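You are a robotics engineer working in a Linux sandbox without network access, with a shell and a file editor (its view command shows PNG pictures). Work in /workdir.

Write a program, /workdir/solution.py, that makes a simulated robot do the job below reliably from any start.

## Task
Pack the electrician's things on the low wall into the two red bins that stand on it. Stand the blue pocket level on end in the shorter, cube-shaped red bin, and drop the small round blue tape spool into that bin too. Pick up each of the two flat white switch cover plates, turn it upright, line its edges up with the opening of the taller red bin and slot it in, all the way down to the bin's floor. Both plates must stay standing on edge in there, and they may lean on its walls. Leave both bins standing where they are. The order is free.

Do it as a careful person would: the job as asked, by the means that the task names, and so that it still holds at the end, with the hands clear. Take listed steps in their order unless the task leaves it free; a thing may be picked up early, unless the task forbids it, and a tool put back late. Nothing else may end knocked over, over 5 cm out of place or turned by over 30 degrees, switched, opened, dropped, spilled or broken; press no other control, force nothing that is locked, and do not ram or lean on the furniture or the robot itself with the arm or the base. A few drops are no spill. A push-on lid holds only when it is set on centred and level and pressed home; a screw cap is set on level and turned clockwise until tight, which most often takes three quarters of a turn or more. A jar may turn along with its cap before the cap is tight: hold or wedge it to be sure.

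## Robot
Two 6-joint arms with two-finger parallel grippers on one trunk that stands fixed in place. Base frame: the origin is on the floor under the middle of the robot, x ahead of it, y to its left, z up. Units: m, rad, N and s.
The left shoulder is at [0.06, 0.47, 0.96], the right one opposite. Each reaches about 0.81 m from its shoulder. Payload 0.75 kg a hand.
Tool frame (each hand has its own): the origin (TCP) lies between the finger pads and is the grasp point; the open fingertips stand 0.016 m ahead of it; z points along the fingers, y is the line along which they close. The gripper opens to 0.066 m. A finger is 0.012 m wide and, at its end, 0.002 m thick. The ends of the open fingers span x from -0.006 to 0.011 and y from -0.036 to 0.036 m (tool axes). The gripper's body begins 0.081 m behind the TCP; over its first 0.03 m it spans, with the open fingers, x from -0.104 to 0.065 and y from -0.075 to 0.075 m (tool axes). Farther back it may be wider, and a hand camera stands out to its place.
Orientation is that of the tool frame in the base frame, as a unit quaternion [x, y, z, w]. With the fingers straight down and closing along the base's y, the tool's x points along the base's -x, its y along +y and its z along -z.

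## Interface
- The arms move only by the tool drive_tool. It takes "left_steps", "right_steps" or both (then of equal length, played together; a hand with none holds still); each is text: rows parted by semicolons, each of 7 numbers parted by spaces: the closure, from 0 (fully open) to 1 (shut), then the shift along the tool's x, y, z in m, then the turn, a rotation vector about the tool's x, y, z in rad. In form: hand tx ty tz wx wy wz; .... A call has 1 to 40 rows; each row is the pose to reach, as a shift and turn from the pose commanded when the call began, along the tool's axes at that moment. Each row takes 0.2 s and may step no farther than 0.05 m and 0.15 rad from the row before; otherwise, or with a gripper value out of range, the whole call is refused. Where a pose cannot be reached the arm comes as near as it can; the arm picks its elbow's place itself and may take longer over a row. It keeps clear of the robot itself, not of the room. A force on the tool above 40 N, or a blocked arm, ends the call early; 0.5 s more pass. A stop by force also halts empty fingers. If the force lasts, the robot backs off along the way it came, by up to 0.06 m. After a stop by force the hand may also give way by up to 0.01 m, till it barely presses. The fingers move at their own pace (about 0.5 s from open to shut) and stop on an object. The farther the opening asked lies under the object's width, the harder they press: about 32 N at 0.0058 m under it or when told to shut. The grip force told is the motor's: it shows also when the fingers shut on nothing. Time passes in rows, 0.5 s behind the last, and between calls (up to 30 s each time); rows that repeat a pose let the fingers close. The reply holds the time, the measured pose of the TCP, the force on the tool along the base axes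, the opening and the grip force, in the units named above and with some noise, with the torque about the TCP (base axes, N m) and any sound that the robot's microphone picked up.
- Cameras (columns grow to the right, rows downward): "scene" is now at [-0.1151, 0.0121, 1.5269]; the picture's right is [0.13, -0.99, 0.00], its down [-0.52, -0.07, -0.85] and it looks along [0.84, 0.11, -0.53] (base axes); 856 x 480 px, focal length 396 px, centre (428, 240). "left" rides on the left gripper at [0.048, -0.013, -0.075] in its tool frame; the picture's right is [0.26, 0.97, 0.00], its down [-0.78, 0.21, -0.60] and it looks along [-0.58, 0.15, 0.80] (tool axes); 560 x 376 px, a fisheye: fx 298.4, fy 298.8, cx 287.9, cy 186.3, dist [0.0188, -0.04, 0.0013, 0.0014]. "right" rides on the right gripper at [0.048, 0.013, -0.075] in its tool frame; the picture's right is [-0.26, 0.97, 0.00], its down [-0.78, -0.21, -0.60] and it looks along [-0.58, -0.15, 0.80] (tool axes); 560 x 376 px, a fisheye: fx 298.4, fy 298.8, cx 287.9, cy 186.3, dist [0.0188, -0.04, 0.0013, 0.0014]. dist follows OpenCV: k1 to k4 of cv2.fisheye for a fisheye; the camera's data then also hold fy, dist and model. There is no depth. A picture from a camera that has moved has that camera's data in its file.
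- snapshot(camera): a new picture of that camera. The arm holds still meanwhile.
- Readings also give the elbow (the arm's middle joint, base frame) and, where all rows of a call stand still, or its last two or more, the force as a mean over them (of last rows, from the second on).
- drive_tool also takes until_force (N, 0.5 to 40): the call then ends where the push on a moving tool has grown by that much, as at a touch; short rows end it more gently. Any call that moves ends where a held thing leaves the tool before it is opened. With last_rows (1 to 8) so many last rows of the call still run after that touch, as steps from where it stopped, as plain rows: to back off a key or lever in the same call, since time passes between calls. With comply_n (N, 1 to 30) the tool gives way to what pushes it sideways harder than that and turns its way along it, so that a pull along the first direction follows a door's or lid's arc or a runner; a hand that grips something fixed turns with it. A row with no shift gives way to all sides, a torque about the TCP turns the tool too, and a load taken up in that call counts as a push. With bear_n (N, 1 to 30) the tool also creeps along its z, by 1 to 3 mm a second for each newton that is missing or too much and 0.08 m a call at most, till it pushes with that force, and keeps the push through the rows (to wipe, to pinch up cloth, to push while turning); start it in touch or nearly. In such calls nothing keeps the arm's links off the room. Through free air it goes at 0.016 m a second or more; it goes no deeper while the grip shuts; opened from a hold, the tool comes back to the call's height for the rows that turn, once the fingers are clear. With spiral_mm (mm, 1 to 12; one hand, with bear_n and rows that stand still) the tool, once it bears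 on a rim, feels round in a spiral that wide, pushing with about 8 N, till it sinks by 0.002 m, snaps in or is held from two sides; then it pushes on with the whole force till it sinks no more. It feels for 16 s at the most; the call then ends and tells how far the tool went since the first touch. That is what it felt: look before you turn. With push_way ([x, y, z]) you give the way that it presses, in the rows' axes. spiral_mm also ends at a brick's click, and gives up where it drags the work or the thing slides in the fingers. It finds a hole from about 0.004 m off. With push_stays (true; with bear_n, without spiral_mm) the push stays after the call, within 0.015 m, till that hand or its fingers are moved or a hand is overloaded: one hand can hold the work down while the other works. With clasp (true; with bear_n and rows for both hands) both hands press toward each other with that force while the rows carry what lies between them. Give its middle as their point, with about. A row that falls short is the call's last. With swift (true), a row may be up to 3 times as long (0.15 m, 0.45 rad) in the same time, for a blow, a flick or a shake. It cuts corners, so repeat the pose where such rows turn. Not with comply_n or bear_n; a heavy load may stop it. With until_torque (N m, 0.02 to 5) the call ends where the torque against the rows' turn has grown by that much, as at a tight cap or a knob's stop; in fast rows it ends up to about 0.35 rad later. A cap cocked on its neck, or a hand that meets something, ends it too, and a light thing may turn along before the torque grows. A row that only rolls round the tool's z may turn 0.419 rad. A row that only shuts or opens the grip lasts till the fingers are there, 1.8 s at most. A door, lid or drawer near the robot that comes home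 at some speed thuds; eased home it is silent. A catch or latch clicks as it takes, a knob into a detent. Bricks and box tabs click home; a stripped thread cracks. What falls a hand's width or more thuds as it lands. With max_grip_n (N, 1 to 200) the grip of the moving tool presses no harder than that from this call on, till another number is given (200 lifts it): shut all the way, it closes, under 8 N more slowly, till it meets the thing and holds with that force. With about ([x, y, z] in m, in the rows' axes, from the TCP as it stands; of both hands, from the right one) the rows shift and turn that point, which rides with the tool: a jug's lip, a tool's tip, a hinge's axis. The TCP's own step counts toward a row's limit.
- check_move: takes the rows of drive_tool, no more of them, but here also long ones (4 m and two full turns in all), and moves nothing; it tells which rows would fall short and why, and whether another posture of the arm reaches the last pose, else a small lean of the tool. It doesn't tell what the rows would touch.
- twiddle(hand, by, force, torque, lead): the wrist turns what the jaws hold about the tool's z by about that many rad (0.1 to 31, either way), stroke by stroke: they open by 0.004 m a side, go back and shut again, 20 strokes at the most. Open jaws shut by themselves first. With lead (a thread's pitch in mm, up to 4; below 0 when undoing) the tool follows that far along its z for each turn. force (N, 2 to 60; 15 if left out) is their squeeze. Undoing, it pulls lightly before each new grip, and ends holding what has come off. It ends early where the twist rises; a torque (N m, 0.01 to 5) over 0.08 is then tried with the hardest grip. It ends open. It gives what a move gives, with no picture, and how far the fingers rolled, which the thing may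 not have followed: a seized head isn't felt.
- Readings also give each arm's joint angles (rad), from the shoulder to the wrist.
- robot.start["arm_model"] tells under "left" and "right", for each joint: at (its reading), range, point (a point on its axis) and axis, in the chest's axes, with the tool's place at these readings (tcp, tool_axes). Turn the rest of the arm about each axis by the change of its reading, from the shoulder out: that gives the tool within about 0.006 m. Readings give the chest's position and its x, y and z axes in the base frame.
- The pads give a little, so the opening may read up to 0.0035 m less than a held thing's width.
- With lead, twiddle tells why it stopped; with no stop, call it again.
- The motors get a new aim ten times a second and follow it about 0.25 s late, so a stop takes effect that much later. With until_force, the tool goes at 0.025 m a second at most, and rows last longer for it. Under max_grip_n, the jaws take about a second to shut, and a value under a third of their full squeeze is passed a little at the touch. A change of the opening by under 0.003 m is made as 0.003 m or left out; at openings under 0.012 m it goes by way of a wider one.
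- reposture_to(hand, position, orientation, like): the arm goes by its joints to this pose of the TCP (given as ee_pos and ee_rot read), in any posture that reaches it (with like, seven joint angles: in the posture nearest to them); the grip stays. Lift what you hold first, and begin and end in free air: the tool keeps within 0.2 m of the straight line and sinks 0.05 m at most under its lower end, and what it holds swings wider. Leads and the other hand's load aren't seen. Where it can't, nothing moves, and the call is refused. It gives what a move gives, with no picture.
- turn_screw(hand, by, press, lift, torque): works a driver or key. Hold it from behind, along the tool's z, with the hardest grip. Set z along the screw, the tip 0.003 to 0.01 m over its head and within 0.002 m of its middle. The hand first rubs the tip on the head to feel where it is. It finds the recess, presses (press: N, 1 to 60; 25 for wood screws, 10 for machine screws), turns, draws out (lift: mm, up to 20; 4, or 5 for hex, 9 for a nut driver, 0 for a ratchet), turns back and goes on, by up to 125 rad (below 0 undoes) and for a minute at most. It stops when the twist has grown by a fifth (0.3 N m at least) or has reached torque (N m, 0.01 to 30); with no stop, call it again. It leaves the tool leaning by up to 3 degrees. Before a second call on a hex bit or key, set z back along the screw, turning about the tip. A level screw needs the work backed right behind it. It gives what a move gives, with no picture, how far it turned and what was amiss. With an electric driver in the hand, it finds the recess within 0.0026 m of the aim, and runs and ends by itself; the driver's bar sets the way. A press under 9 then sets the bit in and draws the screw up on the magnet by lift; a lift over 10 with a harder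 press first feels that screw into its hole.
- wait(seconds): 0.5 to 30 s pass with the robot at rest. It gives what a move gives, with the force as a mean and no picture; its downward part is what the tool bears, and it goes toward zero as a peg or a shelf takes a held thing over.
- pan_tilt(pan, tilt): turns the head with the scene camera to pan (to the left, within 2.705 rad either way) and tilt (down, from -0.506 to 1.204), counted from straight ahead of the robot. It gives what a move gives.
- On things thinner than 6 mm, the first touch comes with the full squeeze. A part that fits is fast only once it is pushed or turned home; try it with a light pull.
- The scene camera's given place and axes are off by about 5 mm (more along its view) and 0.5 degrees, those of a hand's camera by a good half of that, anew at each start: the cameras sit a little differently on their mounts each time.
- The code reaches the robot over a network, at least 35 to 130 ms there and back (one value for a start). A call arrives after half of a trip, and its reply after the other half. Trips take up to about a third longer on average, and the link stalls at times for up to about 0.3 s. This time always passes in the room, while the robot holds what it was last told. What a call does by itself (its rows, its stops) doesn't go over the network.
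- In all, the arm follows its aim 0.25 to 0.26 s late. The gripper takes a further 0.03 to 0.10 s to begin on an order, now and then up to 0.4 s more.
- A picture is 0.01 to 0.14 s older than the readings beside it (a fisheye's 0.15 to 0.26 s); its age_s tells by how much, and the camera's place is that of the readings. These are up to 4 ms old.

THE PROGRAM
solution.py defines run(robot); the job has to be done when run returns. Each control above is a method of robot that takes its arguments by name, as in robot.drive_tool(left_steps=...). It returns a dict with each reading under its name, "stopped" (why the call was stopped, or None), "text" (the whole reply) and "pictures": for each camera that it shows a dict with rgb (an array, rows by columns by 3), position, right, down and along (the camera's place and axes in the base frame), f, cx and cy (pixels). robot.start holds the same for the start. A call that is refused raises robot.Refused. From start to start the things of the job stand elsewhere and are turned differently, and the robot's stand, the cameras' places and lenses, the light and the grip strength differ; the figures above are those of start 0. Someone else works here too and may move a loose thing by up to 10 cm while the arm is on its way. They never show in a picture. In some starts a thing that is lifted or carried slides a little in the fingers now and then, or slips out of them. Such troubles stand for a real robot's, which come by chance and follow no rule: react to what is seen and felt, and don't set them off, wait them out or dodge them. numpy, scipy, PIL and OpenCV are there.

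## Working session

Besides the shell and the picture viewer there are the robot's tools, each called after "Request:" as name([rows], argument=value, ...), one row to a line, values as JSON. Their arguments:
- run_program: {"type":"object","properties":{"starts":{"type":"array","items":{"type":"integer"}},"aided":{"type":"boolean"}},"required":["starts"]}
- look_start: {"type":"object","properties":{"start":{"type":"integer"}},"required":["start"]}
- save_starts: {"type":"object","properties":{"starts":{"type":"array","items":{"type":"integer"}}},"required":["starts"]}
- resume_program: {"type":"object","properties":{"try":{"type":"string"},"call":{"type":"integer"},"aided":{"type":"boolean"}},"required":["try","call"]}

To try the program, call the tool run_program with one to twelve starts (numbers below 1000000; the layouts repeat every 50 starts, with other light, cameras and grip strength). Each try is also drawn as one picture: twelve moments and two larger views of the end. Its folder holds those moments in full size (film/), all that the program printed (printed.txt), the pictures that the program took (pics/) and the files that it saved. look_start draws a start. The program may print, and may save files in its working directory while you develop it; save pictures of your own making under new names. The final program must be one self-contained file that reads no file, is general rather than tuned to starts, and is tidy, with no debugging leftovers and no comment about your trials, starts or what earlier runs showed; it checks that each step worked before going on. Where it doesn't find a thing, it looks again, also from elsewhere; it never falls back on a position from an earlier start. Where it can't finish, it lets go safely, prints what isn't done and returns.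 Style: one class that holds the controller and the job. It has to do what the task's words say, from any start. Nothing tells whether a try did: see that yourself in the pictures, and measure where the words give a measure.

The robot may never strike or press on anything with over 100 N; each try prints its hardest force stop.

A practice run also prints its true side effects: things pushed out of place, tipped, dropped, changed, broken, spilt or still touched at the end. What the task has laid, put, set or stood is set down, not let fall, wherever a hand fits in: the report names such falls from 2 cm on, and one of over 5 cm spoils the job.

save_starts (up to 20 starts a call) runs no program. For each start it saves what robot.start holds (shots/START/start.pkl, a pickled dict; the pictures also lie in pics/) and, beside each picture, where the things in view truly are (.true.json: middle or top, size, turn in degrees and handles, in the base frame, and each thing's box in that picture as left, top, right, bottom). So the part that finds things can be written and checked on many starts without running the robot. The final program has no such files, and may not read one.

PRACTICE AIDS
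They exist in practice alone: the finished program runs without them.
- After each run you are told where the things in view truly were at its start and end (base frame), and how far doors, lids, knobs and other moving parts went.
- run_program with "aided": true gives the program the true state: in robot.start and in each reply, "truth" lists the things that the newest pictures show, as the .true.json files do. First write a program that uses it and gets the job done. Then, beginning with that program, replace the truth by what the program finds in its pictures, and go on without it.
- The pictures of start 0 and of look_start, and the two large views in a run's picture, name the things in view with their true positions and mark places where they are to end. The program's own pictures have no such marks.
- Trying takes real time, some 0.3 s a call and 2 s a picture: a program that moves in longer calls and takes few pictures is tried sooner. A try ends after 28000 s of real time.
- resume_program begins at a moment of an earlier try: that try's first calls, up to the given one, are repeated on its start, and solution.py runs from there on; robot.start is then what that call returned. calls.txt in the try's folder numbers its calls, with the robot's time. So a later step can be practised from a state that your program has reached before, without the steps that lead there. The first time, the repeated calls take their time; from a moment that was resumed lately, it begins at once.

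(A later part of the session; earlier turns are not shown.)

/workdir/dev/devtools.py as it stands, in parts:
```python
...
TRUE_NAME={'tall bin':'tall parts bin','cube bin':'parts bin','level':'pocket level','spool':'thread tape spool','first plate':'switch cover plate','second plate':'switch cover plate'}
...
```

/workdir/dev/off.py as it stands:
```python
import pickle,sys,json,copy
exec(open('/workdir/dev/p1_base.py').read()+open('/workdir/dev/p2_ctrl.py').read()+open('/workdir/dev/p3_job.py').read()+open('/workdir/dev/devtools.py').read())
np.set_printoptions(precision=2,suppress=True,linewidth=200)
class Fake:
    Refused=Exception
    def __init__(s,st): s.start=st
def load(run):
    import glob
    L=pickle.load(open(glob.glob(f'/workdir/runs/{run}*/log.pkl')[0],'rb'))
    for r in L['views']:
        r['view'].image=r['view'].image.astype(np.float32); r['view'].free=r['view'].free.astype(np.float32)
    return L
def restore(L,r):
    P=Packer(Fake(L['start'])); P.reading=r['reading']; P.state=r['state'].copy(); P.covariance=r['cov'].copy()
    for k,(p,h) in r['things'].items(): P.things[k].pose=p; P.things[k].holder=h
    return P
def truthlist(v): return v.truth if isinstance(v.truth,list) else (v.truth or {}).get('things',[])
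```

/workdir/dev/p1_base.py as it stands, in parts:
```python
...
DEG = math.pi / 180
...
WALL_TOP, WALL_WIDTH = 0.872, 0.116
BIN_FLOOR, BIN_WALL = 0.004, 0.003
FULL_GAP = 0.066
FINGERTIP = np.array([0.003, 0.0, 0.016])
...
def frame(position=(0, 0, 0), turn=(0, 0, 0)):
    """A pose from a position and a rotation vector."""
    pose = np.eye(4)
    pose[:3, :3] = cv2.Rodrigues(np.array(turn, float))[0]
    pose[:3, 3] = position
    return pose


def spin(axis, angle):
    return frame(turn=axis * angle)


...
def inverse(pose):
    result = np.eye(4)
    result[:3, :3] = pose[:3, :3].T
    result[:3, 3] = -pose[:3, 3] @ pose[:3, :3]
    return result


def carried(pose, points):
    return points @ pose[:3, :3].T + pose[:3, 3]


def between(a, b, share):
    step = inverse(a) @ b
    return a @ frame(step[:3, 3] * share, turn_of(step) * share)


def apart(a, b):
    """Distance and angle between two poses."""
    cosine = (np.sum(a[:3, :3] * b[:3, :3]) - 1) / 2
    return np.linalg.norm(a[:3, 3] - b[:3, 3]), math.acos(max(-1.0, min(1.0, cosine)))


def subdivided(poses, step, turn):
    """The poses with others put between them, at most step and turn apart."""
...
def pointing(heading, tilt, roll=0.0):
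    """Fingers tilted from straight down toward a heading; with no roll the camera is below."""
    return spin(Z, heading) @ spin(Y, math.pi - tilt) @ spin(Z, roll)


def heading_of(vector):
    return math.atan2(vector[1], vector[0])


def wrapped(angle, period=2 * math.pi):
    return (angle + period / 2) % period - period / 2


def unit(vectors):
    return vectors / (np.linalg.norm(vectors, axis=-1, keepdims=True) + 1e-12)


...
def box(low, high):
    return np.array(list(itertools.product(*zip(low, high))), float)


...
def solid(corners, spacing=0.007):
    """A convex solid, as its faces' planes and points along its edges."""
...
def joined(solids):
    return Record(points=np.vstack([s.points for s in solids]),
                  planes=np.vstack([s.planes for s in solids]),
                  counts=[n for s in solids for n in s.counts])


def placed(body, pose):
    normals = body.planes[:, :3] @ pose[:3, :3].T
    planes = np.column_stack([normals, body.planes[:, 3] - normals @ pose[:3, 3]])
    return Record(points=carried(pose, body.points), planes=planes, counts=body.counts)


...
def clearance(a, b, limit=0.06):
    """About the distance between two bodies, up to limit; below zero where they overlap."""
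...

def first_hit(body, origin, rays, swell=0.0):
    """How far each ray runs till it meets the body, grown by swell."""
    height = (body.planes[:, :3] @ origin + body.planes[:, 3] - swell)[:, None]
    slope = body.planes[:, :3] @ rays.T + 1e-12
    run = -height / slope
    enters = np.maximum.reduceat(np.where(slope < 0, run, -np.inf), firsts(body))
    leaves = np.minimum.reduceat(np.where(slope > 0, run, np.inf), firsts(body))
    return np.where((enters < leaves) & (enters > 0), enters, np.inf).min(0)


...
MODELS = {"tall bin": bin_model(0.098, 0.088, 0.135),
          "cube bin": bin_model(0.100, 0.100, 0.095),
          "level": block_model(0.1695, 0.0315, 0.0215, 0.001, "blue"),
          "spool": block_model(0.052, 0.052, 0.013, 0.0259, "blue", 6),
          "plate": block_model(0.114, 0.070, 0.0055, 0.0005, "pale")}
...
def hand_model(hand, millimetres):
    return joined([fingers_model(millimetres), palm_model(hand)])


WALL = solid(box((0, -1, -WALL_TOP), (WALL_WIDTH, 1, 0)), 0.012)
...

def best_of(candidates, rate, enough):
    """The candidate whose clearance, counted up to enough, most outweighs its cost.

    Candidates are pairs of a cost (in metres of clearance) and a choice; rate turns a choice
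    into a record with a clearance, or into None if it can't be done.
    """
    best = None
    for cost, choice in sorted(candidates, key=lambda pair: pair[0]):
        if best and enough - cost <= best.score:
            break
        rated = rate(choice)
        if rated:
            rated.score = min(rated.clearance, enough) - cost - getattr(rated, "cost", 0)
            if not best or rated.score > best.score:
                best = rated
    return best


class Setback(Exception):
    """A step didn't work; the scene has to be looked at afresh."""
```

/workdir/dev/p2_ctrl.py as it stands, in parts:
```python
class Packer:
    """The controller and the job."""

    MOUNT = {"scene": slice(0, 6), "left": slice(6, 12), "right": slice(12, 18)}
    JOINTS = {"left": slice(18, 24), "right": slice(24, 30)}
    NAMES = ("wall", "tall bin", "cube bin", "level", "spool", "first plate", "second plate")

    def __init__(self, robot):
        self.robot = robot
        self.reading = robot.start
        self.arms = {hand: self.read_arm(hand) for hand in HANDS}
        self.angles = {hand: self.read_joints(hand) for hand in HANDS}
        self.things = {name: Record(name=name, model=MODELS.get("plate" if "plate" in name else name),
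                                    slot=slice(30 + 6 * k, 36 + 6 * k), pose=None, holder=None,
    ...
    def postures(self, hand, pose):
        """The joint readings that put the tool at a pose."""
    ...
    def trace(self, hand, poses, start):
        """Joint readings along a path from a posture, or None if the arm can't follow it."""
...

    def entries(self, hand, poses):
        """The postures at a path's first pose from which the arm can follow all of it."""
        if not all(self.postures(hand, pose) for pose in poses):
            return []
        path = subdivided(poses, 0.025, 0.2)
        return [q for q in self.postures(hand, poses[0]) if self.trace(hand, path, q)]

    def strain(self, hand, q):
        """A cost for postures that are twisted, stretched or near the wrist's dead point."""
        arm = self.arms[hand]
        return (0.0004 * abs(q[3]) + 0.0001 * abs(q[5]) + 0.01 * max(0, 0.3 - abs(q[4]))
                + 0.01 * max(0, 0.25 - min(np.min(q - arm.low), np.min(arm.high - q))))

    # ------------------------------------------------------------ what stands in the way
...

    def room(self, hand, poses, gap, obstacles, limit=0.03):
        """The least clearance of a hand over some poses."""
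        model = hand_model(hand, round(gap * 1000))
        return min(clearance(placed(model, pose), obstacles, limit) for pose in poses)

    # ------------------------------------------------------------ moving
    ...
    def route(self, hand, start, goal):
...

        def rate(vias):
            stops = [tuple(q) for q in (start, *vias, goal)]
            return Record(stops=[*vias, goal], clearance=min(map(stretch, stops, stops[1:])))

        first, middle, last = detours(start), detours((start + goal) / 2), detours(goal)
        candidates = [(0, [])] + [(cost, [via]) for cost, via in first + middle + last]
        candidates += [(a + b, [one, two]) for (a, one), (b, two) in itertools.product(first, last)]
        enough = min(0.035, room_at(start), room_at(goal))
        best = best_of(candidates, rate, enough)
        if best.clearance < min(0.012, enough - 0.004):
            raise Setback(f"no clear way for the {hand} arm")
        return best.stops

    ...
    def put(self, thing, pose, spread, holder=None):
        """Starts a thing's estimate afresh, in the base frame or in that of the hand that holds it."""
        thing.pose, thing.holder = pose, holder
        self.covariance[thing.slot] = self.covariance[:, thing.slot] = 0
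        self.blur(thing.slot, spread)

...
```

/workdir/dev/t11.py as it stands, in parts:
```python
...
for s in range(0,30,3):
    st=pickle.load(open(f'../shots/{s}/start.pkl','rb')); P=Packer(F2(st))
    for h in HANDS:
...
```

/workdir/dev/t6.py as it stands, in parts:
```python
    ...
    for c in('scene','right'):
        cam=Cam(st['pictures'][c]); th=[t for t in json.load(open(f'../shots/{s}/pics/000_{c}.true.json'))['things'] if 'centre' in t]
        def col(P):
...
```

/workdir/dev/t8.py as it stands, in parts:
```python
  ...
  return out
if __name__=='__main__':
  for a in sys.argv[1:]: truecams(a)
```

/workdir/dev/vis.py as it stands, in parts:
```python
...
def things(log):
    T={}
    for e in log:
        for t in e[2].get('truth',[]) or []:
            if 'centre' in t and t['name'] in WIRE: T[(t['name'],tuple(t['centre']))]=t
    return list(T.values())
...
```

Request:
run_program(starts=[14], aided=true)

```text
start 14: the program ran to its end; ended at 153 s after 127 calls; force stops 0; side effects: none; picture: runs/011_start14/film.png
truly, at the start (base frame, m): pocket level middle [0.59, 0.243, 0.883], turned -108.0 degrees; thread tape spool middle [0.567, 0.096, 0.878], turned 119.0 degrees; switch cover plate middle [0.563, -0.204, 0.875], turned -134.0 degrees; switch cover plate middle [0.56, -0.447, 0.875], turned -90.0 degrees; tall parts bin middle [0.569, -0.055, 0.939], turned 121.0 degrees; parts bin middle [0.574, 0.444, 0.919], turned -93.0 degrees
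truly, at the end (base frame, m): pocket level middle [0.59, 0.243, 0.883], turned -108.0 degrees; thread tape spool middle [0.567, 0.096, 0.878], turned 119.0 degrees; switch cover plate middle [0.563, -0.204, 0.875], turned -134.0 degrees; switch cover plate middle [0.54, -0.391, 0.875], turned -48.0 degrees; bottle cap middle [0.575, -0.691, 1.162], turned -90.0 degrees; steel water bottle middle [0.575, -0.691, 0.997], turned -90.0 degrees; sealed wire nut pack middle [0.564, -0.576, 0.906], turned -100.0 degrees; shed door key middle [0.531, 0.619, 0.873], turned to -0.0 degrees (shut -22.0, open 22.0); parts bin middle [0.574, 0.444, 0.919], turned -93.0 degrees; key bunch middle [0.57, 0.557, 0.879], turned -90.0 degrees; side door key middle [0.57, 0.639, 0.873], turned to 0.0 degrees (shut -22.0, open 22.0)
truly, parts that move: shed door key turns from -22 (shut) to 22 (open) degrees: -0 at the start, -0 to -0 on the way, -0 at the end; side door key turns from -22 (shut) to 22 (open) degrees: 0 at the start, 0 to 0 on the way, 0 at the end
[-4.6  0.9] -18.8
 v18 c70 right sur 0 firs 0.99/114 (0,5,-0,-0°); seco 0.99/25 (-0,5,-0,-1°);
   press right at [ 0.5612 -0.3847  0.8925] err [ 2.1  1.  11. ] 1.1° F [8.5, 2.2, 18.3] gap 0.0660
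 v19 c74 right sur 15 firs 0.95/99 (-0,5,-0,-0°);
   drag right at [ 0.561  -0.3819  0.8929] err [ 2.4  2.3 11.4] 1.4° F [-11.5, -2.2, 8.6] gap 0.0660
 v20 c78 right sur 0 firs 0.99/118 (-0,5,-0,-0°);
==== asked 0 0 30 press 0.012 gap 0.066 tilt 0 got [2.5 1.1] 29.2
 v21 c82 right sur 2 wall 0.98/11; firs 0.99/88 (-0,5,-0,-0°); seco 0.82/43 (-0,6,-0,-1°);
   press right at [ 0.5564 -0.3887  0.8957] err [ 2.2 -0.7  6.9] 1.1° F [2.0, 0.3, 7.5] gap 0.0660
 v22 c86 right sur 2 wall 0.79/7; firs 0.97/106 (-1,5,-0,1°);
   drag right at [ 0.5543 -0.3864  0.8954] err [ 1.  -1.   6.6] 0.8° F [-5.4, -1.5, 5.1] gap 0.0660
 v23 c90 right sur 0 wall 1.00/4; firs 1.00/98 (-0,5,-0,-0°); seco 0.99/34 (-0,6,-0,-0°);
==== asked 0 0 -30 press 0.004 gap 0.066 tilt 30 got [1.9 0.5] -22.1
 v24 c94 right sur 1 firs 0.99/102 (-0,4,-0,-1°); seco 0.98/27 (-1,5,-0,-1°);
   press right at [ 0.565  -0.3844  0.8928] err [ 1.3 -0.4  3.3] 0.5° F [4.3, 1.1, 9.5] gap 0.0448
 v25 c98 right sur 0 firs 1.00/86 (-0,4,-0,-1°);
   drag right at [ 0.5651 -0.3834  0.8926] err [ 2.1 -0.8  3.1] 0.7° F [17.1, 2.1, 13.0] gap 0.0450
 v26 c102 right sur 0 firs 0.99/118 (-0,5,-0,0°);
==== asked 0 0 30 press 0.004 gap 0.045 tilt 0 got [1.  0.2] 22.7
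 v27 c106 right sur 0 firs 0.99/113 (-0,4,-0,0°);
   press right at [ 0.565  -0.3834  0.8929] err [ 0.8 -0.5  3.4] 0.5° F [6.1, 2.1, 8.9] gap 0.0660
 v28 c110 right sur 0 firs 1.00/94 (-0,4,-0,0°);
   drag right at [ 0.5458 -0.3862  0.8931] err [ 1.1 -1.9  3.6] 0.8° F [21.0, 2.7, 1.5] gap 0.0660
 v29 c114 right sur 0 wall 1.00/39; firs 0.93/111 (-0,5,-0,-1°); seco 1.00/25 (-1,5,-0,-1°);
==== asked -0.02 0 -30 press 0.004 gap 0.066 tilt 0 got [-20.1  -0.6] -21.7
 v30 c118 right sur 0 wall 1.00/37; firs 0.93/111 (-0,5,-0,-1°); seco 0.91/22 (-1,5,-0,-1°);
   press right at [ 0.5458 -0.3862  0.8927] err [ 1.3 -1.8  3.2] 0.5° F [10.4, 1.7, 10.3] gap 0.0660
 v31 c122 right sur 1 wall 0.99/30; firs 0.91/96 (-0,5,-0,-1°);
   drag right at [ 0.5459 -0.3841  0.893 ] err [ 2.  -1.   3.5] 0.9° F [12.8, 1.6, 11.4] gap 0.0660
 v32 c126 right sur 0 firs 0.98/111 (-0,5,-0,0°);
==== asked 0 0 30 press 0.004 gap 0.066 tilt 0 got [-2.  -0.6] 29.8
calls 127 pictures 32 real 87 s sim 152.9 offsets [ 0.  -0.  -0.   0.   0.  -0.  -0.3  0.1 -0.   1.9  0.1  3. ]
```

```bash
cd /workdir; cat runs/011_start14/printed.txt | cut -c1-130
```

```text
 v03 c11 scene sur 1 wall 0.99/43; tall 0.89/62; cube 0.95/50 (5,9,0,-0°); leve 0.72/44 (6,8,-0,0°); spoo 0.59/24 (7,7,0,0°); firs
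[]
 v04 c15 right sur 6 wall 0.99/28; tall 0.70/99 (4,7,1,1°); spoo 0.86/8 (5,8,0,0°); firs 0.98/44 (3,7,-0,-0°); seco 0.96/89 (4,6,-
 v05 c18 right sur 4 wall 1.00/53; tall 0.98/17 (2,6,0,1°); firs 0.95/79 (2,5,-0,-0°); seco 0.83/49 (2,5,-0,-0°);
 v06 c22 right sur 4 firs 0.98/115 (0,5,-0,-0°);
   press right at [ 0.5635 -0.4426  0.893 ] err [ 0.1 -0.3  2.5] 0.5° F [4.7, 0.2, 6.9] gap 0.0660
 v07 c26 right sur 0 firs 0.99/100 (0,5,-0,-0°);
   drag right at [ 0.5647 -0.4123  0.8933] err [ 1.3 -0.1  2.8] 0.6° F [-16.6, -2.7, 0.4] gap 0.0660
 v08 c30 right sur 5 firs 0.99/116 (1,4,-0,0°); seco 0.95/15 (-0,6,-0,-1°);
==== asked 0 0.03 0 press 0.003 gap 0.066 tilt 0 got [ 1.5 28.4] -0.7
 v09 c34 right sur 0 firs 0.99/114 (1,4,-0,0°); seco 0.92/8 (-0,6,-0,-1°);
   press right at [ 0.5654 -0.4139  0.893 ] err [0.7 0.1 2.5] 0.4° F [3.8, 1.3, 5.6] gap 0.0660
 v10 c38 right sur 0 firs 0.99/96 (1,4,-0,0°);
   drag right at [ 0.5639 -0.3859  0.8931] err [-0.8 -0.8  2.6] 0.2° F [-20.6, -4.7, 0.1] gap 0.0660
 v11 c42 right sur 0 firs 0.99/115 (1,5,-0,-1°); seco 0.98/30 (-0,6,-0,-1°);
==== asked 0 0.028900039826099677 0 press 0.003 gap 0.066 tilt 0 got [-1.5 27.9] 0.2
 v12 c46 right sur 1 firs 0.99/114 (1,5,-0,-1°); seco 0.98/29 (-0,6,-0,-1°);
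   press right at [ 0.5633 -0.3856  0.8939] err [0.4 0.5 2.4] 0.2° F [3.0, 1.2, 6.0] gap 0.0660
 v13 c50 right sur 0 firs 1.00/98 (1,5,-0,-1°);
   drag right at [ 0.564  -0.3851  0.8926] err [ 1.4 -0.6  1.1] 0.5° F [15.1, 1.7, 11.2] gap 0.0660
 v14 c54 right sur 0 firs 0.99/130 (1,5,-0,0°);
==== asked 0 0 30 press 0.002 gap 0.066 tilt 0 got [ 0.9 -0.9] 24.0
 v15 c58 right sur 0 firs 1.00/114 (1,5,-0,0°); seco 1.00/17 (-0,5,-0,-1°);
   press right at [ 0.5647 -0.3857  0.8927] err [1.3 0.1 5.2] 0.8° F [-10.9, -1.6, 6.1] gap 0.0660
 v16 c62 right sur 1 firs 0.99/94 (0,4,-0,-1°);
   drag right at [ 0.5681 -0.3877  0.8932] err [ 4.4 -0.4  5.7] 1.4° F [5.4, 0.7, 8.9] gap 0.0660
 v17 c66 right sur 0 firs 1.00/108 (0,5,-0,-0°); seco 1.00/23 (-0,6,-0,-1°);
==== asked 0 0 -30 press 0.006 gap 0.066 tilt 0 got [-4.6  0.9] -18.8
 v18 c70 right sur 0 firs 0.99/114 (0,5,-0,-0°); seco 0.99/25 (-0,5,-0,-1°);
   press right at [ 0.5612 -0.3847  0.8925] err [ 2.1  1.  11. ] 1.1° F [8.5, 2.2, 18.3] gap 0.0660
 v19 c74 right sur 15 firs 0.95/99 (-0,5,-0,-0°);
   drag right at [ 0.561  -0.3819  0.8929] err [ 2.4  2.3 11.4] 1.4° F [-11.5, -2.2, 8.6] gap 0.0660
 v20 c78 right sur 0 firs 0.99/118 (-0,5,-0,-0°);
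==== asked 0 0 30 press 0.012 gap 0.066 tilt 0 got [2.5 1.1] 29.2
 v21 c82 right sur 2 wall 0.98/11; firs 0.99/88 (-0,5,-0,-0°); seco 0.82/43 (-0,6,-0,-1°);
   press right at [ 0.5564 -0.3887  0.8957] err [ 2.2 -0.7  6.9] 1.1° F [2.0, 0.3, 7.5] gap 0.0660
 v22 c86 right sur 2 wall 0.79/7; firs 0.97/106 (-1,5,-0,1°);
   drag right at [ 0.5543 -0.3864  0.8954] err [ 1.  -1.   6.6] 0.8° F [-5.4, -1.5, 5.1] gap 0.0660
 v23 c90 right sur 0 wall 1.00/4; firs 1.00/98 (-0,5,-0,-0°); seco 0.99/34 (-0,6,-0,-0°);
==== asked 0 0 -30 press 0.004 gap 0.066 tilt 30 got [1.9 0.5] -22.1
 v24 c94 right sur 1 firs 0.99/102 (-0,4,-0,-1°); seco 0.98/27 (-1,5,-0,-1°);
   press right at [ 0.565  -0.3844  0.8928] err [ 1.3 -0.4  3.3] 0.5° F [4.3, 1.1, 9.5] gap 0.0448
 v25 c98 right sur 0 firs 1.00/86 (-0,4,-0,-1°);
   drag right at [ 0.5651 -0.3834  0.8926] err [ 2.1 -0.8  3.1] 0.7° F [17.1, 2.1, 13.0] gap 0.0450
 v26 c102 right sur 0 firs 0.99/118 (-0,5,-0,0°);
==== asked 0 0 30 press 0.004 gap 0.045 tilt 0 got [1.  0.2] 22.7
 v27 c106 right sur 0 firs 0.99/113 (-0,4,-0,0°);
   press right at [ 0.565  -0.3834  0.8929] err [ 0.8 -0.5  3.4] 0.5° F [6.1, 2.1, 8.9] gap 0.0660
 v28 c110 right sur 0 firs 1.00/94 (-0,4,-0,0°);
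   drag right at [ 0.5458 -0.3862  0.8931] err [ 1.1 -1.9  3.6] 0.8° F [21.0, 2.7, 1.5] gap 0.0660
 v29 c114 right sur 0 wall 1.00/39; firs 0.93/111 (-0,5,-0,-1°); seco 1.00/25 (-1,5,-0,-1°);
==== asked -0.02 0 -30 press 0.004 gap 0.066 tilt 0 got [-20.1  -0.6] -21.7
 v30 c118 right sur 0 wall 1.00/37; firs 0.93/111 (-0,5,-0,-1°); seco 0.91/22 (-1,5,-0,-1°);
   press right at [ 0.5458 -0.3862  0.8927] err [ 1.3 -1.8  3.2] 0.5° F [10.4, 1.7, 10.3] gap 0.0660
 v31 c122 right sur 1 wall 0.99/30; firs 0.91/96 (-0,5,-0,-1°);
   drag right at [ 0.5459 -0.3841  0.893 ] err [ 2.  -1.   3.5] 0.9° F [12.8, 1.6, 11.4] gap 0.0660
 v32 c126 right sur 0 firs 0.98/111 (-0,5,-0,0°);
==== asked 0 0 30 press 0.004 gap 0.066 tilt 0 got [-2.  -0.6] 29.8
calls 127 pictures 32 real 87 s sim 152.9 offsets [ 0.  -0.  -0.   0.   0.  -0.  -0.3  0.1 -0.   1.9  0.1  3. ]
```

```bash
cd /workdir/dev; python3 - <<'E'
s=open('p1_base.py').read()
a=s.index('def best_of'); b=s.index('class Setback')
s=s[:a]+'''def best_of(candidates, rate, enough, least):
    """The candidate whose clearance, counted up to enough, most outweighs its cost.

    Candidates are pairs of a cost (in metres of clearance) and a choice. rate gets a choice and
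    the clearance that it needs to win; it gives a record with a clearance, or None.
    """
    best = None
    for cost, choice in sorted(candidates, key=lambda pair: pair[0]):
        needed = max(least, best.score + cost) if best else least
        if needed >= enough:
            break
        rated = rate(choice, needed)
        if rated and rated.clearance > needed:
            rated.score = min(rated.clearance, enough) - cost - getattr(rated, "cost", 0)
            if not best or rated.score > best.score:
                best = rated
    return best


def choices(*options):
    """Every combination of options, each a mapping from a value to its cost, as candidates."""
    return [(sum(option[value] for option, value in zip(options, choice)), choice)
            for choice in itertools.product(*options)]


def costs(values, rate, best=0):
    return {value: rate * abs(value - best) for value in values}


'''+s[b:]
s=s.replace('''WOOD = ''','''CAMERA = np.array([0.048, 0.0, -0.075])
WOOD = ''')
s=s.replace('''def heading_of''','''def hanging(heading):
    """A thing's long axis straight down, with its width toward a heading."""
    return spin(Z, heading - math.pi / 2) @ spin(Y, math.pi / 2)


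def heading_of''')
open('p1_base.py','w').write(s)
s=open('p2_ctrl.py').read()
s=s.replace('''        def rate(vias):
''','''        def rate(vias, _):
''')
s=s.replace('''        best = best_of(candidates, rate, enough)
        if best.clearance < min(0.012, enough - 0.004):
''','''        best = best_of(candidates, rate, enough, min(0.012, enough - 0.004))
        if not best:
''')
s=s.replace('''    def room(self, hand, poses, gap, obstacles, limit=0.03):
        """The least clearance of a hand over some poses."""
        model = hand_model(hand, round(gap * 1000))
        return min(clearance(placed(model, pose), obstacles, limit) for pose in poses)
''','''    def fence_off(self):
        """Keeps the hands away from whatever stands on the wall beyond the job's things."""
        along = np.concatenate([placed(thing.model.body, thing.pose).points[:, 1]
                                for thing in self.things.values() if thing.model and thing.pose is not None])
        near = self.wall.pose[0, 3]
        self.clutter = [solid(box((near - 0.01, end + side * start, WALL_TOP),
                                  (near + WALL_WIDTH + 0.01, end + side * 0.5, WALL_TOP + height)), 0.015)
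                        for side, end in ((-1, along.min()), (1, along.max()))
                        for start, height in ((0.006, 0.075), (0.13, 0.35))]
''')
s=s.replace('''        return (0.0004 * abs(q[3]) + 0.0001 * abs(q[5]) + 0.01 * max(0, 0.3 - abs(q[4]))
''','''        return (0.0004 * abs(q[3]) + 0.0001 * abs(q[5]) + 0.01 * max(0, 0.3 - abs(q[4]))
                + 0.01 * max(0, 0.5 - q[2] + arm.crook)
''')
s=s.replace('''    def entries(self, hand, poses):
        """The postures at a path's first pose from which the arm can follow all of it."""
        if not all(self.postures(hand, pose) for pose in poses):
            return []
        path = subdivided(poses, 0.025, 0.2)
        return [q for q in self.postures(hand, poses[0]) if self.trace(hand, path, q)]
''','''    def entry(self, hand, poses):
        """The easiest posture from which the arm can follow a path, with its cost, or None."""
        path = subdivided(poses, 0.025, 0.2)
        traces = [self.trace(hand, path, q) for q in self.postures(hand, poses[0])]
        return min((Record(q=trace[0], cost=max(self.strain(hand, q) for q in trace)) for trace in traces if trace),
                   key=lambda entry: entry.cost, default=None)
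''')
open('p2_ctrl.py','w').write(s)
s=open('p1_base.py').read()
s=s.replace('''def first_hit''','''def room(body, poses, obstacles, needed=-1.0, limit=0.02):
    """The least clearance of a body over some poses; it stops looking once under needed."""
    least = limit
    for pose in poses:
        least = min(least, clearance(placed(body, pose), obstacles, limit))
        if least <= needed:
            break
    return least


def first_hit''')
open('p1_base.py','w').write(s)
E
cat > p3_job.py <<'E'

    # ------------------------------------------------------------ planning

    def passage(self, hand, poses, gap, obstacles, needed, **notes):
        """Rates a path of the hand by its clearance and by the strain of the arm."""
        if not all(self.postures(hand, pose) for pose in poses):
            return None
        space = room(hand_model(hand, round(gap * 1000)), poses[::-1], obstacles, needed)
        entry = space > needed and self.entry(hand, poses)
        return entry and Record(hand=hand, poses=poses, gap=gap, clearance=space, q=entry.q, cost=entry.cost, **notes)

    def viewpoint(self, hand, target, slant, distance, swerve=0):
        """A posture whose camera looks down at a point from about that slant and distance."""
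        obstacles, heading = self.obstacles(), heading_of(target - self.arms[hand].shoulder)
        model = hand_model(hand, round(FULL_GAP * 1000))

        def rate(choice, needed):
            turned, slanted, roll, away = choice
            pose = (frame(target) @ pointing(heading + turned * DEG, slanted * DEG, roll * DEG)
                    @ frame(-Z * away, Y * 25 * DEG) @ frame(-CAMERA))
            entry = self.entry(hand, [pose])
            return entry and Record(q=entry.q, cost=entry.cost, clearance=room(model, [pose], obstacles, limit=0.05))

        best = best_of(choices(costs((swerve - 25, swerve, swerve + 25), 0.0002, swerve),
                               costs(range(slant, slant + 50, 8), 0.0005, slant),
                               costs((0, -90, 90, -150, 150), 0.00001),
                               costs((distance - 0.03, distance, distance + 0.04), 0.1, distance)), rate, 0.05, 0.02)
        if not best:
            raise Setback(f"the {hand} hand finds no place to look from")
        return best.q

    def toward(self, hand, thing):
        """The level direction from a shoulder to a thing."""
        return unit((thing.pose[:3, 3] - self.arms[hand].shoulder) * [1, 1, 0])

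    def plan_standing(self, hand, grip):
        """How to lower the level, held like this, into a far corner of the cube bin."""
        obstacles, (length, width, thick) = self.obstacles(self.level), self.level.model.size
        floor = self.cube.pose @ frame(Z * (BIN_FLOOR - self.cube.model.size[2] / 2))
        half = self.cube.model.size[0] / 2 - 0.005 - BIN_WALL - 0.005
        corners = {corner: 0.004 * (1 - unit(floor[:3, :2] @ corner) @ self.toward(hand, self.cube))
                   for corner in itertools.product((-1, 1), repeat=2)}

        def rate(choice, needed):
            corner, turn = choice
            foot = np.abs(spin(Z, turn * DEG)[:2, :2]) @ [width / 2, thick / 2]
            stand = frame((*(corner * (half - foot)), length / 2 + BIN_FLOOR - self.cube.model.size[2] / 2)) @ hanging(turn * DEG)
            path = [frame(Z * height) @ stand for height in (0.11, 0.07, 0.03, 0)]
            poses = [self.cube.pose @ pose @ inverse(grip) for pose in path]
            return self.passage(hand, poses + [poses[-1] @ frame(-Z * 0.06)], width + 0.02, obstacles, needed, path=path)

        return best_of(choices(corners, {turn: 0.003 * (turn % 90 > 0) for turn in range(0, 360, 30)}), rate, 0.012, 0.003)

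    def plan_level(self, hand):
        """A grip across the level, toward the end that will be its top."""
        obstacles = self.obstacles(self.level, wall=False)
        wall = placed(WALL, frame(-Z * 0.008) @ self.wall.pose)
        obstacles, standing = joined([obstacles, wall]), {}

        def rate(choice, needed):
            end, up, tilt, roll = choice
            lying = self.level.pose @ spin(Z, end * DEG)
            hold = frame((-up, 0, -0.003)) @ pointing(0, tilt * DEG, roll * DEG) @ frame(-FINGERTIP)
            grasp = lying @ hold
            pick = self.passage(hand, [grasp @ frame(-Z * 0.06), grasp], FULL_GAP, obstacles, needed,
                                end=spin(Z, end * DEG), hold=hold)
            if pick and choice[1:] not in standing:
                standing[choice[1:]] = self.plan_standing(hand, inverse(hold))
            if pick and standing[choice[1:]]:
                pick.cost += 0.012 - standing[choice[1:]].score
                return pick
            return None

        return best_of(choices({0: 0, 180: 0}, costs((0.015, 0.025, 0.035, 0.045, 0.06), 0.1, 0.025),
                               costs((-15, 0, 15, 30, 45), 0.00005, 30), {0: 0, 180: 0.003}), rate, 0.012, 0.003)

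    def plan_spool(self, hand, lying, least=0.003):
        """A grip across the spool, lying at a pose."""
        wall = placed(WALL, frame(-Z * 0.009) @ self.wall.pose)
        obstacles = joined([self.obstacles(self.spool, wall=False), wall])
        heading = heading_of(lying[:3, 3] - self.arms[hand].shoulder)

        def rate(choice, needed):
            swerve, tilt = choice
            grasp = (frame(lying[:3, 3] - Z * 0.001, Z * (heading + swerve * DEG)) @ frame(X * 0.00005 * tilt)
                     @ pointing(0, tilt * DEG) @ frame(-FINGERTIP))
            return self.passage(hand, [grasp @ frame(-Z * 0.05), grasp], FULL_GAP, obstacles, needed,
                                end=np.eye(4), hold=inverse(lying) @ grasp)

        return best_of(choices(costs(range(-75, 76, 15), 0.00003), costs((0, 10, 20, 30, 38, 45), 0.00008, 10)),
                       rate, 0.01, least)

    def plan_drop(self, hand):
        """How to bring the spool as far down into the cube bin as the fingers fit, beside the level."""
        obstacles, grip = self.obstacles(), self.spool.pose
        held_tilt = math.acos(min(1.0, abs(grip[2, 2]))) / DEG
        rim = self.cube.pose[:3, 3] + Z * self.cube.model.size[2] / 2
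        away = unit((rim - self.level.pose[:3, 3]) * [1, 1, 0]) if self.level.packed else np.zeros(3)
        heading = heading_of(self.toward(hand, self.cube))

        def rate(choice, needed):
            swerve, tilt, aside, depth = choice
            spot = rim + away * aside - Z * depth
            turn = pointing(heading + swerve * DEG, tilt * DEG)
            poses = [frame(spot + Z * up - turn[:3, :3] @ grip[:3, 3]) @ turn for up in (depth + 0.035, 0.015, 0)]
            plan = self.passage(hand, poses, 0.06, obstacles, needed, path=[inverse(self.cube.pose) @ pose @ grip for pose in poses])
            if plan:
                fall = [frame(spot), frame((*spot[:2], WALL_TOP + 0.03))]
                plan.clearance = min(plan.clearance, room(self.spool.model.body, fall, obstacles) + 0.002)
            return plan

        return best_of(choices(costs(range(-60, 61, 15), 0.00001), costs((0, 10, 20, 30, 40), 0.00004, held_tilt),
                               costs((0.004, 0.009, 0.014, 0.019), 0.05, 0.014),
                               costs((0.03, 0.022, 0.014, 0.006, -0.002, -0.012), 0.15, 0.03)), rate, 0.006, 0.002)

    @staticmethod
    def plate_hold(angle):
        """The tool on a plate's end, turned by an angle in its plane, with the camera looking along the plate."""
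        tip = (0.015 - MODELS["plate"].size[0] / 2, min(0.024, 0.00055 * angle), 0)
        return frame(tip) @ pointing(angle * DEG, math.pi / 2, math.pi / 2) @ frame(-FINGERTIP)

    def plan_slotting(self, hand, plate, holds):
        """How to lower a plate into the tall bin, for the best of some holds (each with its cost).

        The plate ends leaning a little to one side, so that it leaves the other side free. On
        the way in it may lean toward the robot, as far as the arm's reach needs.
        """
        obstacles, length = self.obstacles(plate), plate.model.size[0]
        depth = self.tall.model.size[2] - BIN_FLOOR
        floor = frame(Z * (BIN_FLOOR - self.tall.model.size[2] / 2))
        back = self.tall.pose[:3, :3].T @ np.cross(self.toward(hand, self.tall), Z)
        first = not any(other.packed for other in self.plates)

        def pose_at(turn, aside, lean, height, tip):
            middle = np.clip(depth - height, 0, length) / 2
            lift = 0.035 * abs(math.sin(tip))
            stand = spin(Z, turn) @ frame(Y * aside, -X * lean) @ frame(Z * (height + middle + lift))
            return floor @ frame(stand[:3, 3], back * tip) @ frame(-stand[:3, 3]) @ stand @ frame(Z * (length / 2 - middle)) @ hanging(0)

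        def rate(choice, needed):
            k, end, skew, side, aside, lean, drop = choice
            hold, stand = holds[k][1], ((end + skew) * DEG, side * aside, side * lean * DEG)
            if not self.postures(hand, self.tall.pose @ pose_at(*stand, drop, 0) @ hold):
                return None
            low = self.tall.pose @ pose_at(*stand, max(drop, 0.008), 0)
            if (room(plate.model.body, [low], obstacles) <= needed
                    or room(hand_model(hand, 13), [self.tall.pose @ pose_at(*stand, drop, 0) @ hold], obstacles) <= needed):
                return None

            def way_in(tip, needed):
                heights = [depth + 0.014] + list(np.linspace(depth - 0.012, drop, 5))
                path = [pose_at(*stand, height, tip * DEG * min(1.0, (height - drop) / (depth - drop)) ** 1.7)
                        for height in heights]
                plan = self.passage(hand, [self.tall.pose @ pose @ hold for pose in path], 0.013, obstacles, needed,
                                    path=path, hold=hold, choice=(*choice, tip))
                if plan:
                    inside = [self.tall.pose @ pose for pose in path[:-1]] + [low]
                    plan.clearance = min(plan.clearance, room(plate.model.body, inside, obstacles, needed))
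                    plan.cost += tip * 0.00003
                return plan

            return best_of([(tip * 0.00003, tip) for tip in (0, 8, 16, 24, 32)], way_in, 0.005, needed)

        return best_of(choices({k: cost for k, (cost, _) in enumerate(holds)}, {0: 0, 180: 0},
                               costs((0, -15, 15, -30, 30, -45, 45, -55, 55), 0.00005), {-1: 0, 1: 0},
                               costs((0.012, 0.006, 0, -0.006, -0.012), 0.15 if first else 0.06, 0.006),
                               costs((4, 8), 0.0001, 4),
                               {0.001: 0, 0.006: 0.0005, 0.011: 0.0013, 0.016: 0.003, 0.025: 0.007, 0.038: 0.011}),
                       rate, 0.005, 0.0015)

    def plan_pickup(self, hand, plate, lying, hold, needed=0.004):
        """How to pinch a plate, lying at a pose, by an end that stands out over the wall's edge."""
        obstacles, plans = self.obstacles(plate), []
        for end in (spin(Z, 0), spin(Z, math.pi), spin(X, math.pi), spin(Y, math.pi)):
            grasp = frame(Z * 0.001) @ lying @ end @ hold
            if grasp[0, 2] > 0.4 and grasp[0, 3] < self.wall.pose[0, 3]:
                before = grasp @ frame(-Z * 0.045)
                plans.append(self.passage(hand, [frame(Z * 0.04) @ before, before, grasp], 0.036, obstacles, needed,
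                                          end=end, hold=hold))
        return max(filter(None, plans), key=lambda plan: min(plan.clearance, 0.008) - plan.cost, default=None)

    def plan_stroke(self, hand, plate, start, finish, needed=0.002):
        """How to set both fingertips on a plate to slide it from one pose to another."""
        obstacles, turn = self.obstacles(plate, wall=False), apart(start, finish)[1]
        half = plate.model.size / 2

        def rate(choice, needed):
            skew, gap, along, flip, tilt = choice
            touch = frame((along, 0, half[2]), Z * (skew + flip) * DEG)
            if np.any(np.abs(carried(touch, np.outer((-gap / 2, gap / 2), Y))[:, :2]) > half[:2] - 0.009):
                return None
            hold = touch @ pointing(0, tilt * DEG) @ frame(-FINGERTIP - X * 0.005 * (tilt > 0))
            poses = [between(start, finish, share) @ hold for share in (0, 0.5, 1)]
            return self.passage(hand, [poses[0] @ frame(-Z * 0.04)] + poses + [poses[-1] @ frame(-Z * 0.04)],
                                gap, obstacles, needed, hold=hold)

        return best_of(choices(costs((90, 70, 110, 50, 130, 25, 155, 0), 0.00002, 90), {FULL_GAP: 0, 0.044: 0.001 + 0.004 * turn},
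                               costs((0, -0.012, 0.012, -0.025, 0.025), 0.1), {0: 0, 180: 0},
                               costs((0, 15, 30, 42), 0.00005)), rate, 0.01, needed)

    def plan_sliding(self, hand, plate, hold):
        """The first of the strokes that bring a plate to where it can be pinched."""
        obstacles, start = self.obstacles(plate, wall=False), plate.pose
        yaw, (x, y, z) = heading_of(start[:3, 0]), start[:3, 3]
        cramped = min(0.0, clearance(placed(plate.model.body, start), obstacles) - 0.005)

        @lru_cache(maxsize=None)
        def pickup(inset, shift, heading):
            return self.plan_pickup(hand, plate, frame((self.wall.pose[0, 3] + inset, y + shift, z), Z * heading * DEG), hold)

        @lru_cache(maxsize=None)
        def stroke(a, b):
            return self.plan_stroke(hand, plate, frame((*a[:2], z), Z * a[2]), frame((*b[:2], z), Z * b[2]))

        def rate(choice, needed):
            inset, shift, heading, way, shift_first = choice
            turn = wrapped(heading * DEG - yaw, math.pi)
            turn -= way * math.copysign(math.pi, turn)
            goal = np.array([self.wall.pose[0, 3] + inset, y + shift, yaw + turn])
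            stops = [np.array([x, y, yaw])] + [np.array([(x + goal[0]) / 2, y + shift, yaw])] * shift_first
            stops += list(np.linspace(stops[-1], goal, math.ceil(abs(turn) / (42 * DEG) + 1e-6) + 1)[1:])
            poses = [frame((*stop[:2], z), Z * stop[2]) for stop in stops]
            plan = pickup(inset, shift, heading)
            if not plan or plan.clearance <= needed:
                return None
            sweep = room(plate.model.body, subdivided(poses, 0.012, 0.15)[1:], obstacles, limit=0.01)
            space = min(plan.clearance, 0.0075 + (sweep - cramped / 2) / 2)
            strokes = []
            for a, b in zip(stops, stops[1:]):
                strokes.append(space > needed and stroke(tuple(a.round(4)), tuple(b.round(4))))
                if not strokes[-1]:
                    return None
                space = min(space, strokes[-1].clearance)
            return Record(clearance=space, cost=plan.cost, stroke=strokes[0], finish=poses[1], poses=poses, sweep=sweep)

        candidates = choices({0.026: 0, 0.022: 0.0007, 0.018: 0.002}, costs((0, -0.008, 0.008, -0.016, 0.016, -0.03, 0.03, -0.05, 0.05), 0.03),
                             {heading: 0 for heading in range(-50, 51, 10)}, {0: 0, 1: 0}, {0: 0, 1: 0.001})
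        turns = {(heading, way): abs(way * math.pi - abs(wrapped(heading * DEG - yaw, math.pi)))
                 for heading in range(-50, 51, 10) for way in (0, 1)}
        return best_of([(cost + 0.0015 * turns[choice[2:4]], choice) for cost, choice in candidates], rate, 0.01, 0.003)
E
cat > t13.py <<'E'
exec(open('off.py').read())
import os
def layout(s):
    st=pickle.load(open(f'../shots/{s}/start.pkl','rb')); P=Packer(Fake(st)); T={}
    for c in ('scene','left','right'):
        for k in json.load(open(f'../shots/{s}/pics/000_{c}.true.json'))['things']:
            if 'yaw' in k: T[(k['name'],round(k['centre'][1],3))]=k
    P.put(P.wall,frame((.512,0,WALL_TOP)),[0]*6)
    for n,t in P.things.items():
        if n=='wall': continue
        c=sorted([k for (m,_),k in T.items() if m==TRUE_NAME[n]],key=lambda k:-k['centre'][1])
        if n=='second plate': c=c[1:]
        if c: k=c[0]; t.pose=frame((*k['centre'][:2],WALL_TOP+t.model.size[2]/2),Z*k['yaw']*DEG)
    if P.cube.pose is None:
        keys=[k for (m,_),k in T.items() if m=='key bunch']; y=keys[0]['centre'][1]-.137 if keys else max(.42,P.level.pose[1,3]+.15)
        P.cube.pose=frame((.57,y,WALL_TOP+.0475),Z*s*.3)
    if P.tall.pose is None: P.tall.pose=frame((.57,-.14,WALL_TOP+.0675))
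    P.fence_off(); return P
if __name__=='__main__':
  for s in map(int,sys.argv[2:]):
    P=layout(s); print('== start',s)
    if 'l' in sys.argv[1]:
        t0=time.time(); p=P.plan_level('left'); t1=time.time()
        if not p: print('  NO LEVEL'); continue
        g=inverse(p.hold); st=P.plan_standing('left',g)
        print('  level %.1fs up %.3f tilt %.0f cam %+.1f cl %.3f q'%(t1-t0,-carried(p.hold,FINGERTIP)[0],math.degrees(math.asin(p.hold[0,2])),p.hold[0,0],p.clearance),p.q,'stand cl %.3f'%st.clearance,st.q)
        P.level.pose=P.cube.pose@st.path[-1]; P.level.packed=True
        t0=time.time(); p=P.plan_spool('left',P.spool.pose)
        if not p:
            p=P.plan_spool('right',P.spool.pose); print('  RELAY',p and (p.clearance,p.q)); continue
        P.spool.pose=inverse(p.hold); P.spool.holder='left'; d=P.plan_drop('left')
        print('  spool %.1fs tilt %.0f cl %.3f'%(time.time()-t0,math.degrees(math.acos(-p.hold[2,2]*.99999)),p.clearance),p.q,'drop',d and ('%.3f'%d.clearance,d.path[-1][:3,3]*1e3,round(math.degrees(math.acos(-d.poses[-1][2,2]*.99999))),d.q))
    if 'p' in sys.argv[1]:
      for pl in P.plates:
        t0=time.time(); holds=[(a*.00002,P.plate_hold(a)) for a in (0,15,30,45,60,75)]
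        p=P.plan_slotting('right',pl,holds); t1=time.time()
        print('  slot %.1fs D %.3f'%(t1-t0,np.linalg.norm((P.tall.pose[:3,3]-P.arms['right'].shoulder)[:2])),p and (p.choice,round(p.clearance,4),p.q))
        if not p: break
        if 's' in sys.argv[1]:
          for n in range(8):
            k=P.plan_pickup('right',pl,pl.pose,p.hold)
            if k: print('    pickup cl %.4f'%k.clearance,k.q); break
            t0=time.time(); d=P.plan_sliding('right',pl,p.hold)
            if not d: print('    NO SLIDE'); break
            print('    slide %.1fs'%(time.time()-t0),pl.pose[:2,3]*1e3,round(heading_of(pl.pose[:3,0])/DEG),'->',d.finish[:2,3]*1e3,round(heading_of(d.finish[:3,0])/DEG),'n',len(d.poses)-1,'sweep %.4f hand %.4f gap %.3f tilt %.0f'%(d.sweep,d.stroke.clearance,d.stroke.gap,math.degrees(math.acos(-d.stroke.hold[2,2]*.99999))))
            pl.pose=d.finish
        # let it fall to its side
        F=P.tall.pose@p.path[-1]; F=frame(-Z*p.choice[6])@F; foot=F@frame(X*.057); sg=np.sign(-F[2,2]) ; best=F
        for a in range(0,30):
            G=max((foot@spin(Y,sg*a*DEG)@frame(-X*.057) for sg in (1,-1)),key=lambda G:G[2,0])
            pl.pose=None
            if clearance(placed(pl.model.body,frame(Z*.003)@G),P.obstacles())<0: break
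            best=G
        pl.pose=best; pl.packed=True
E
time python3 t13.py l $(seq 0 29)
```

```text
== start 0
  NO LEVEL
== start 1
  level 0.5s up 0.035 tilt 15 cam -1.0 cl 0.013 q [ 0.67  0.87  0.58 -0.26  1.73  1.66] stand cl 0.017 [ 0.34  0.07  1.82  1.57 -0.62  1.77]
  RELAY (np.float64(0.010257359312880743), array([ 0.89,  0.8 ,  0.96, -0.77,  1.05,  1.31]))
== start 2
  level 0.1s up 0.015 tilt 30 cam -0.9 cl 0.006 q [ 0.16  0.96  0.49  0.53  1.74 -1.62] stand cl 0.004 [ 0.2   0.02  1.78 -0.53  0.35 -2.54]
  spool 0.7s tilt 30 cl 0.011 [ 0.69  0.68  1.04 -0.    0.89 -0.  ] drop ('0.005', array([ -8.81, -10.88,  49.5 ]), 30, array([ 0.15,  0.16,  1.6 , -0.2 ,  0.89,  0.4 ]))
== start 3
  level 0.5s up 0.045 tilt 0 cam -1.0 cl 0.016 q [ 0.51  0.94  0.4  -0.    1.8   1.64] stand cl 0.009 [ 0.32  0.07  2.    0.82 -0.67  2.44]
  spool 0.9s tilt 30 cl 0.010 [ 0.75  0.68  1.05 -0.    0.89  0.  ] drop ('0.005', array([-10.88,   8.81,  49.5 ]), 30, array([ 0.22,  0.19,  1.56, -0.36,  0.99,  0.78]))
== start 4
  level 0.1s up 0.025 tilt 30 cam -0.9 cl 0.013 q [ 0.35  0.61  1.13  0.47  1.12 -1.09] stand cl 0.013 [ 0.41  0.59  0.9  -1.05  1.65 -1.62]
  RELAY (np.float64(0.011499999999999955), array([ 0.73,  0.77,  0.89, -0.35,  1.08,  0.74]))
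== start 5
  level 0.7s up 0.045 tilt 0 cam +1.0 cl 0.014 q [0.29 0.65 0.94 0.   1.55 1.91] stand cl 0.016 [ 0.55  0.47  1.38 -1.58  1.52  1.85]
  spool 1.2s tilt 20 cl 0.012 [ 0.65  0.73  0.89  0.    1.17 -0.  ] drop ('0.004', array([14.07, 12.77, 41.5 ]), 0, array([ 0.08,  0.53,  0.95,  0.  ,  1.66, -0.81]))
== start 6
  level 0.5s up 0.045 tilt 0 cam +1.0 cl 0.015 q [0.3  0.74 0.78 0.   1.62 1.84] stand cl 0.016 [ 0.52  0.72  0.94 -1.55  1.79  1.66]
  spool 1.2s tilt 20 cl 0.012 [ 0.67  0.71  0.93 -0.    1.15  0.  ] drop ('0.004', array([14.07, 12.77, 49.5 ]), 10, array([ 0.04,  0.38,  1.19,  0.1 ,  1.42, -0.59]))
== start 7
  NO LEVEL
== start 8
  level 0.7s up 0.035 tilt 15 cam -1.0 cl 0.014 q [ 0.54  0.85  0.61 -0.26  1.73  1.76] stand cl 0.017 [ 0.18 -0.05  1.98  1.21 -0.24  2.  ]
  spool 0.7s tilt 30 cl 0.011 [ 0.61  0.66  1.08  0.    0.88 -0.  ] drop ('0.005', array([ -8.81, -10.88,  49.5 ]), 30, array([ 0.1 ,  0.12,  1.66, -0.2 ,  0.87,  0.4 ]))
== start 9
  level 0.5s up 0.025 tilt 15 cam -1.0 cl 0.014 q [ 0.28  0.66  0.96  0.23  1.4  -1.11] stand cl 0.010 [ 0.56  0.56  1.13 -1.3   1.65 -1.43]
  spool 0.9s tilt 38 cl 0.011 [ 0.8   0.72  1.05 -0.    0.71  0.  ] drop ('0.005', array([  8.81, -10.88,  49.5 ]), 30, array([-0.12,  0.39,  1.27,  0.51,  1.35, -1.35]))
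== start 10
  level 0.5s up 0.045 tilt 0 cam +1.0 cl 0.014 q [0.31 0.71 0.83 0.   1.6  2.09] stand cl 0.016 [ 0.55  0.41  1.47 -1.61  1.46  1.88]
  spool 1.2s tilt 20 cl 0.012 [ 0.65  0.66  1.01  0.    1.12 -0.  ] drop ('0.004', array([ 12.77, -14.07,  49.5 ]), 10, array([ 0.02,  0.43,  1.13,  0.13,  1.47, -0.87]))
== start 11
  NO LEVEL
== start 12
  level 0.5s up 0.045 tilt 0 cam -1.0 cl 0.010 q [ 0.32  0.6   1.03  0.    1.51 -0.71] stand cl 0.009 [ 0.41  0.18  1.84  1.21 -0.95  2.14]
  spool 1.3s tilt 20 cl 0.012 [ 0.61  0.76  0.83  0.    1.2  -0.  ] drop ('0.005', array([10.88, -8.81, 49.5 ]), 20, array([ 0.09,  0.24,  1.43,  0.  ,  1.12, -0.  ]))
== start 13
  level 0.6s up 0.045 tilt 0 cam +1.0 cl 0.016 q [0.31 0.82 0.63 0.   1.69 1.67] stand cl 0.016 [ 0.54  0.52  1.29 -1.57  1.59  1.81]
  spool 1.4s tilt 38 cl 0.011 [ 0.75  0.68  1.12 -0.    0.68  0.  ] drop ('0.004', array([-14.07, -12.77,  59.5 ]), 40, array([ 0.06,  0.06,  1.81,  0.04,  0.58, -0.06]))
== start 14
  NO LEVEL
== start 15
  level 0.2s up 0.025 tilt 30 cam -0.9 cl 0.013 q [ 0.22  0.62  1.12  0.53  1.3  -1.43] stand cl 0.013 [ 0.4   0.74  0.64 -1.08  1.83 -1.65]
  spool 0.8s tilt 38 cl 0.011 [ 0.69  0.72  1.05 -0.    0.71  0.  ] drop ('0.006', array([10.88, -8.81, 49.5 ]), 30, array([ 0.29,  0.28,  1.43, -0.47,  1.16,  1.11]))
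== start 16
  level 0.3s up 0.025 tilt 30 cam -0.9 cl 0.011 q [ 0.74  0.71  0.96 -0.52  1.51  1.65] stand cl 0.013 [ 0.24  0.03  1.73 -0.69  0.45 -2.34]
  spool 0.6s tilt 45 cl 0.010 [ 0.74  0.75  1.05 -0.    0.55 -0.  ] drop ('0.006', array([ -8.81, -10.88,  49.5 ]), 40, array([ 0.25,  0.14,  1.71, -0.59,  0.81,  0.99]))
== start 17
  level 0.1s up 0.025 tilt 30 cam -0.9 cl 0.013 q [ 0.77  0.94  0.53 -0.53  1.69  1.58] stand cl 0.013 [ 0.34  0.13  1.61 -0.98  0.76 -1.91]
  spool 0.7s tilt 45 cl 0.010 [ 0.84  0.76  1.03 -0.    0.56 -0.  ] drop ('0.006', array([ -8.81, -10.88,  49.5 ]), 30, array([ 0.02,  0.16,  1.61,  0.21,  0.89, -0.43]))
== start 18
  level 0.2s up 0.035 tilt 15 cam -1.0 cl 0.014 q [ 0.3   0.45  1.31  0.23  1.25 -1.07] stand cl 0.017 [ 0.44  0.26  1.57 -1.41  1.08 -1.42]
  spool 0.6s tilt 20 cl 0.011 [ 0.68  0.68  0.99 -0.    1.13  0.  ] drop ('0.006', array([ -8.81, -10.88,  49.5 ]), 20, array([ 0.1 ,  0.24,  1.43, -0.  ,  1.11,  0.  ]))Traceback (most recent call last):
  File "/workdir/dev/t13.py", line 21, in <module>
    P=layout(s); print('== start',s)
  File "/workdir/dev/t13.py", line 7, in layout
    if 'yaw' in k: T[(k['name'],round(k['centre'][1],3))]=k
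                                      ~^^^^^^^^^^
KeyError: 'centre'

real	0m19.350s
user	0m18.623s
sys	0m0.108s
```

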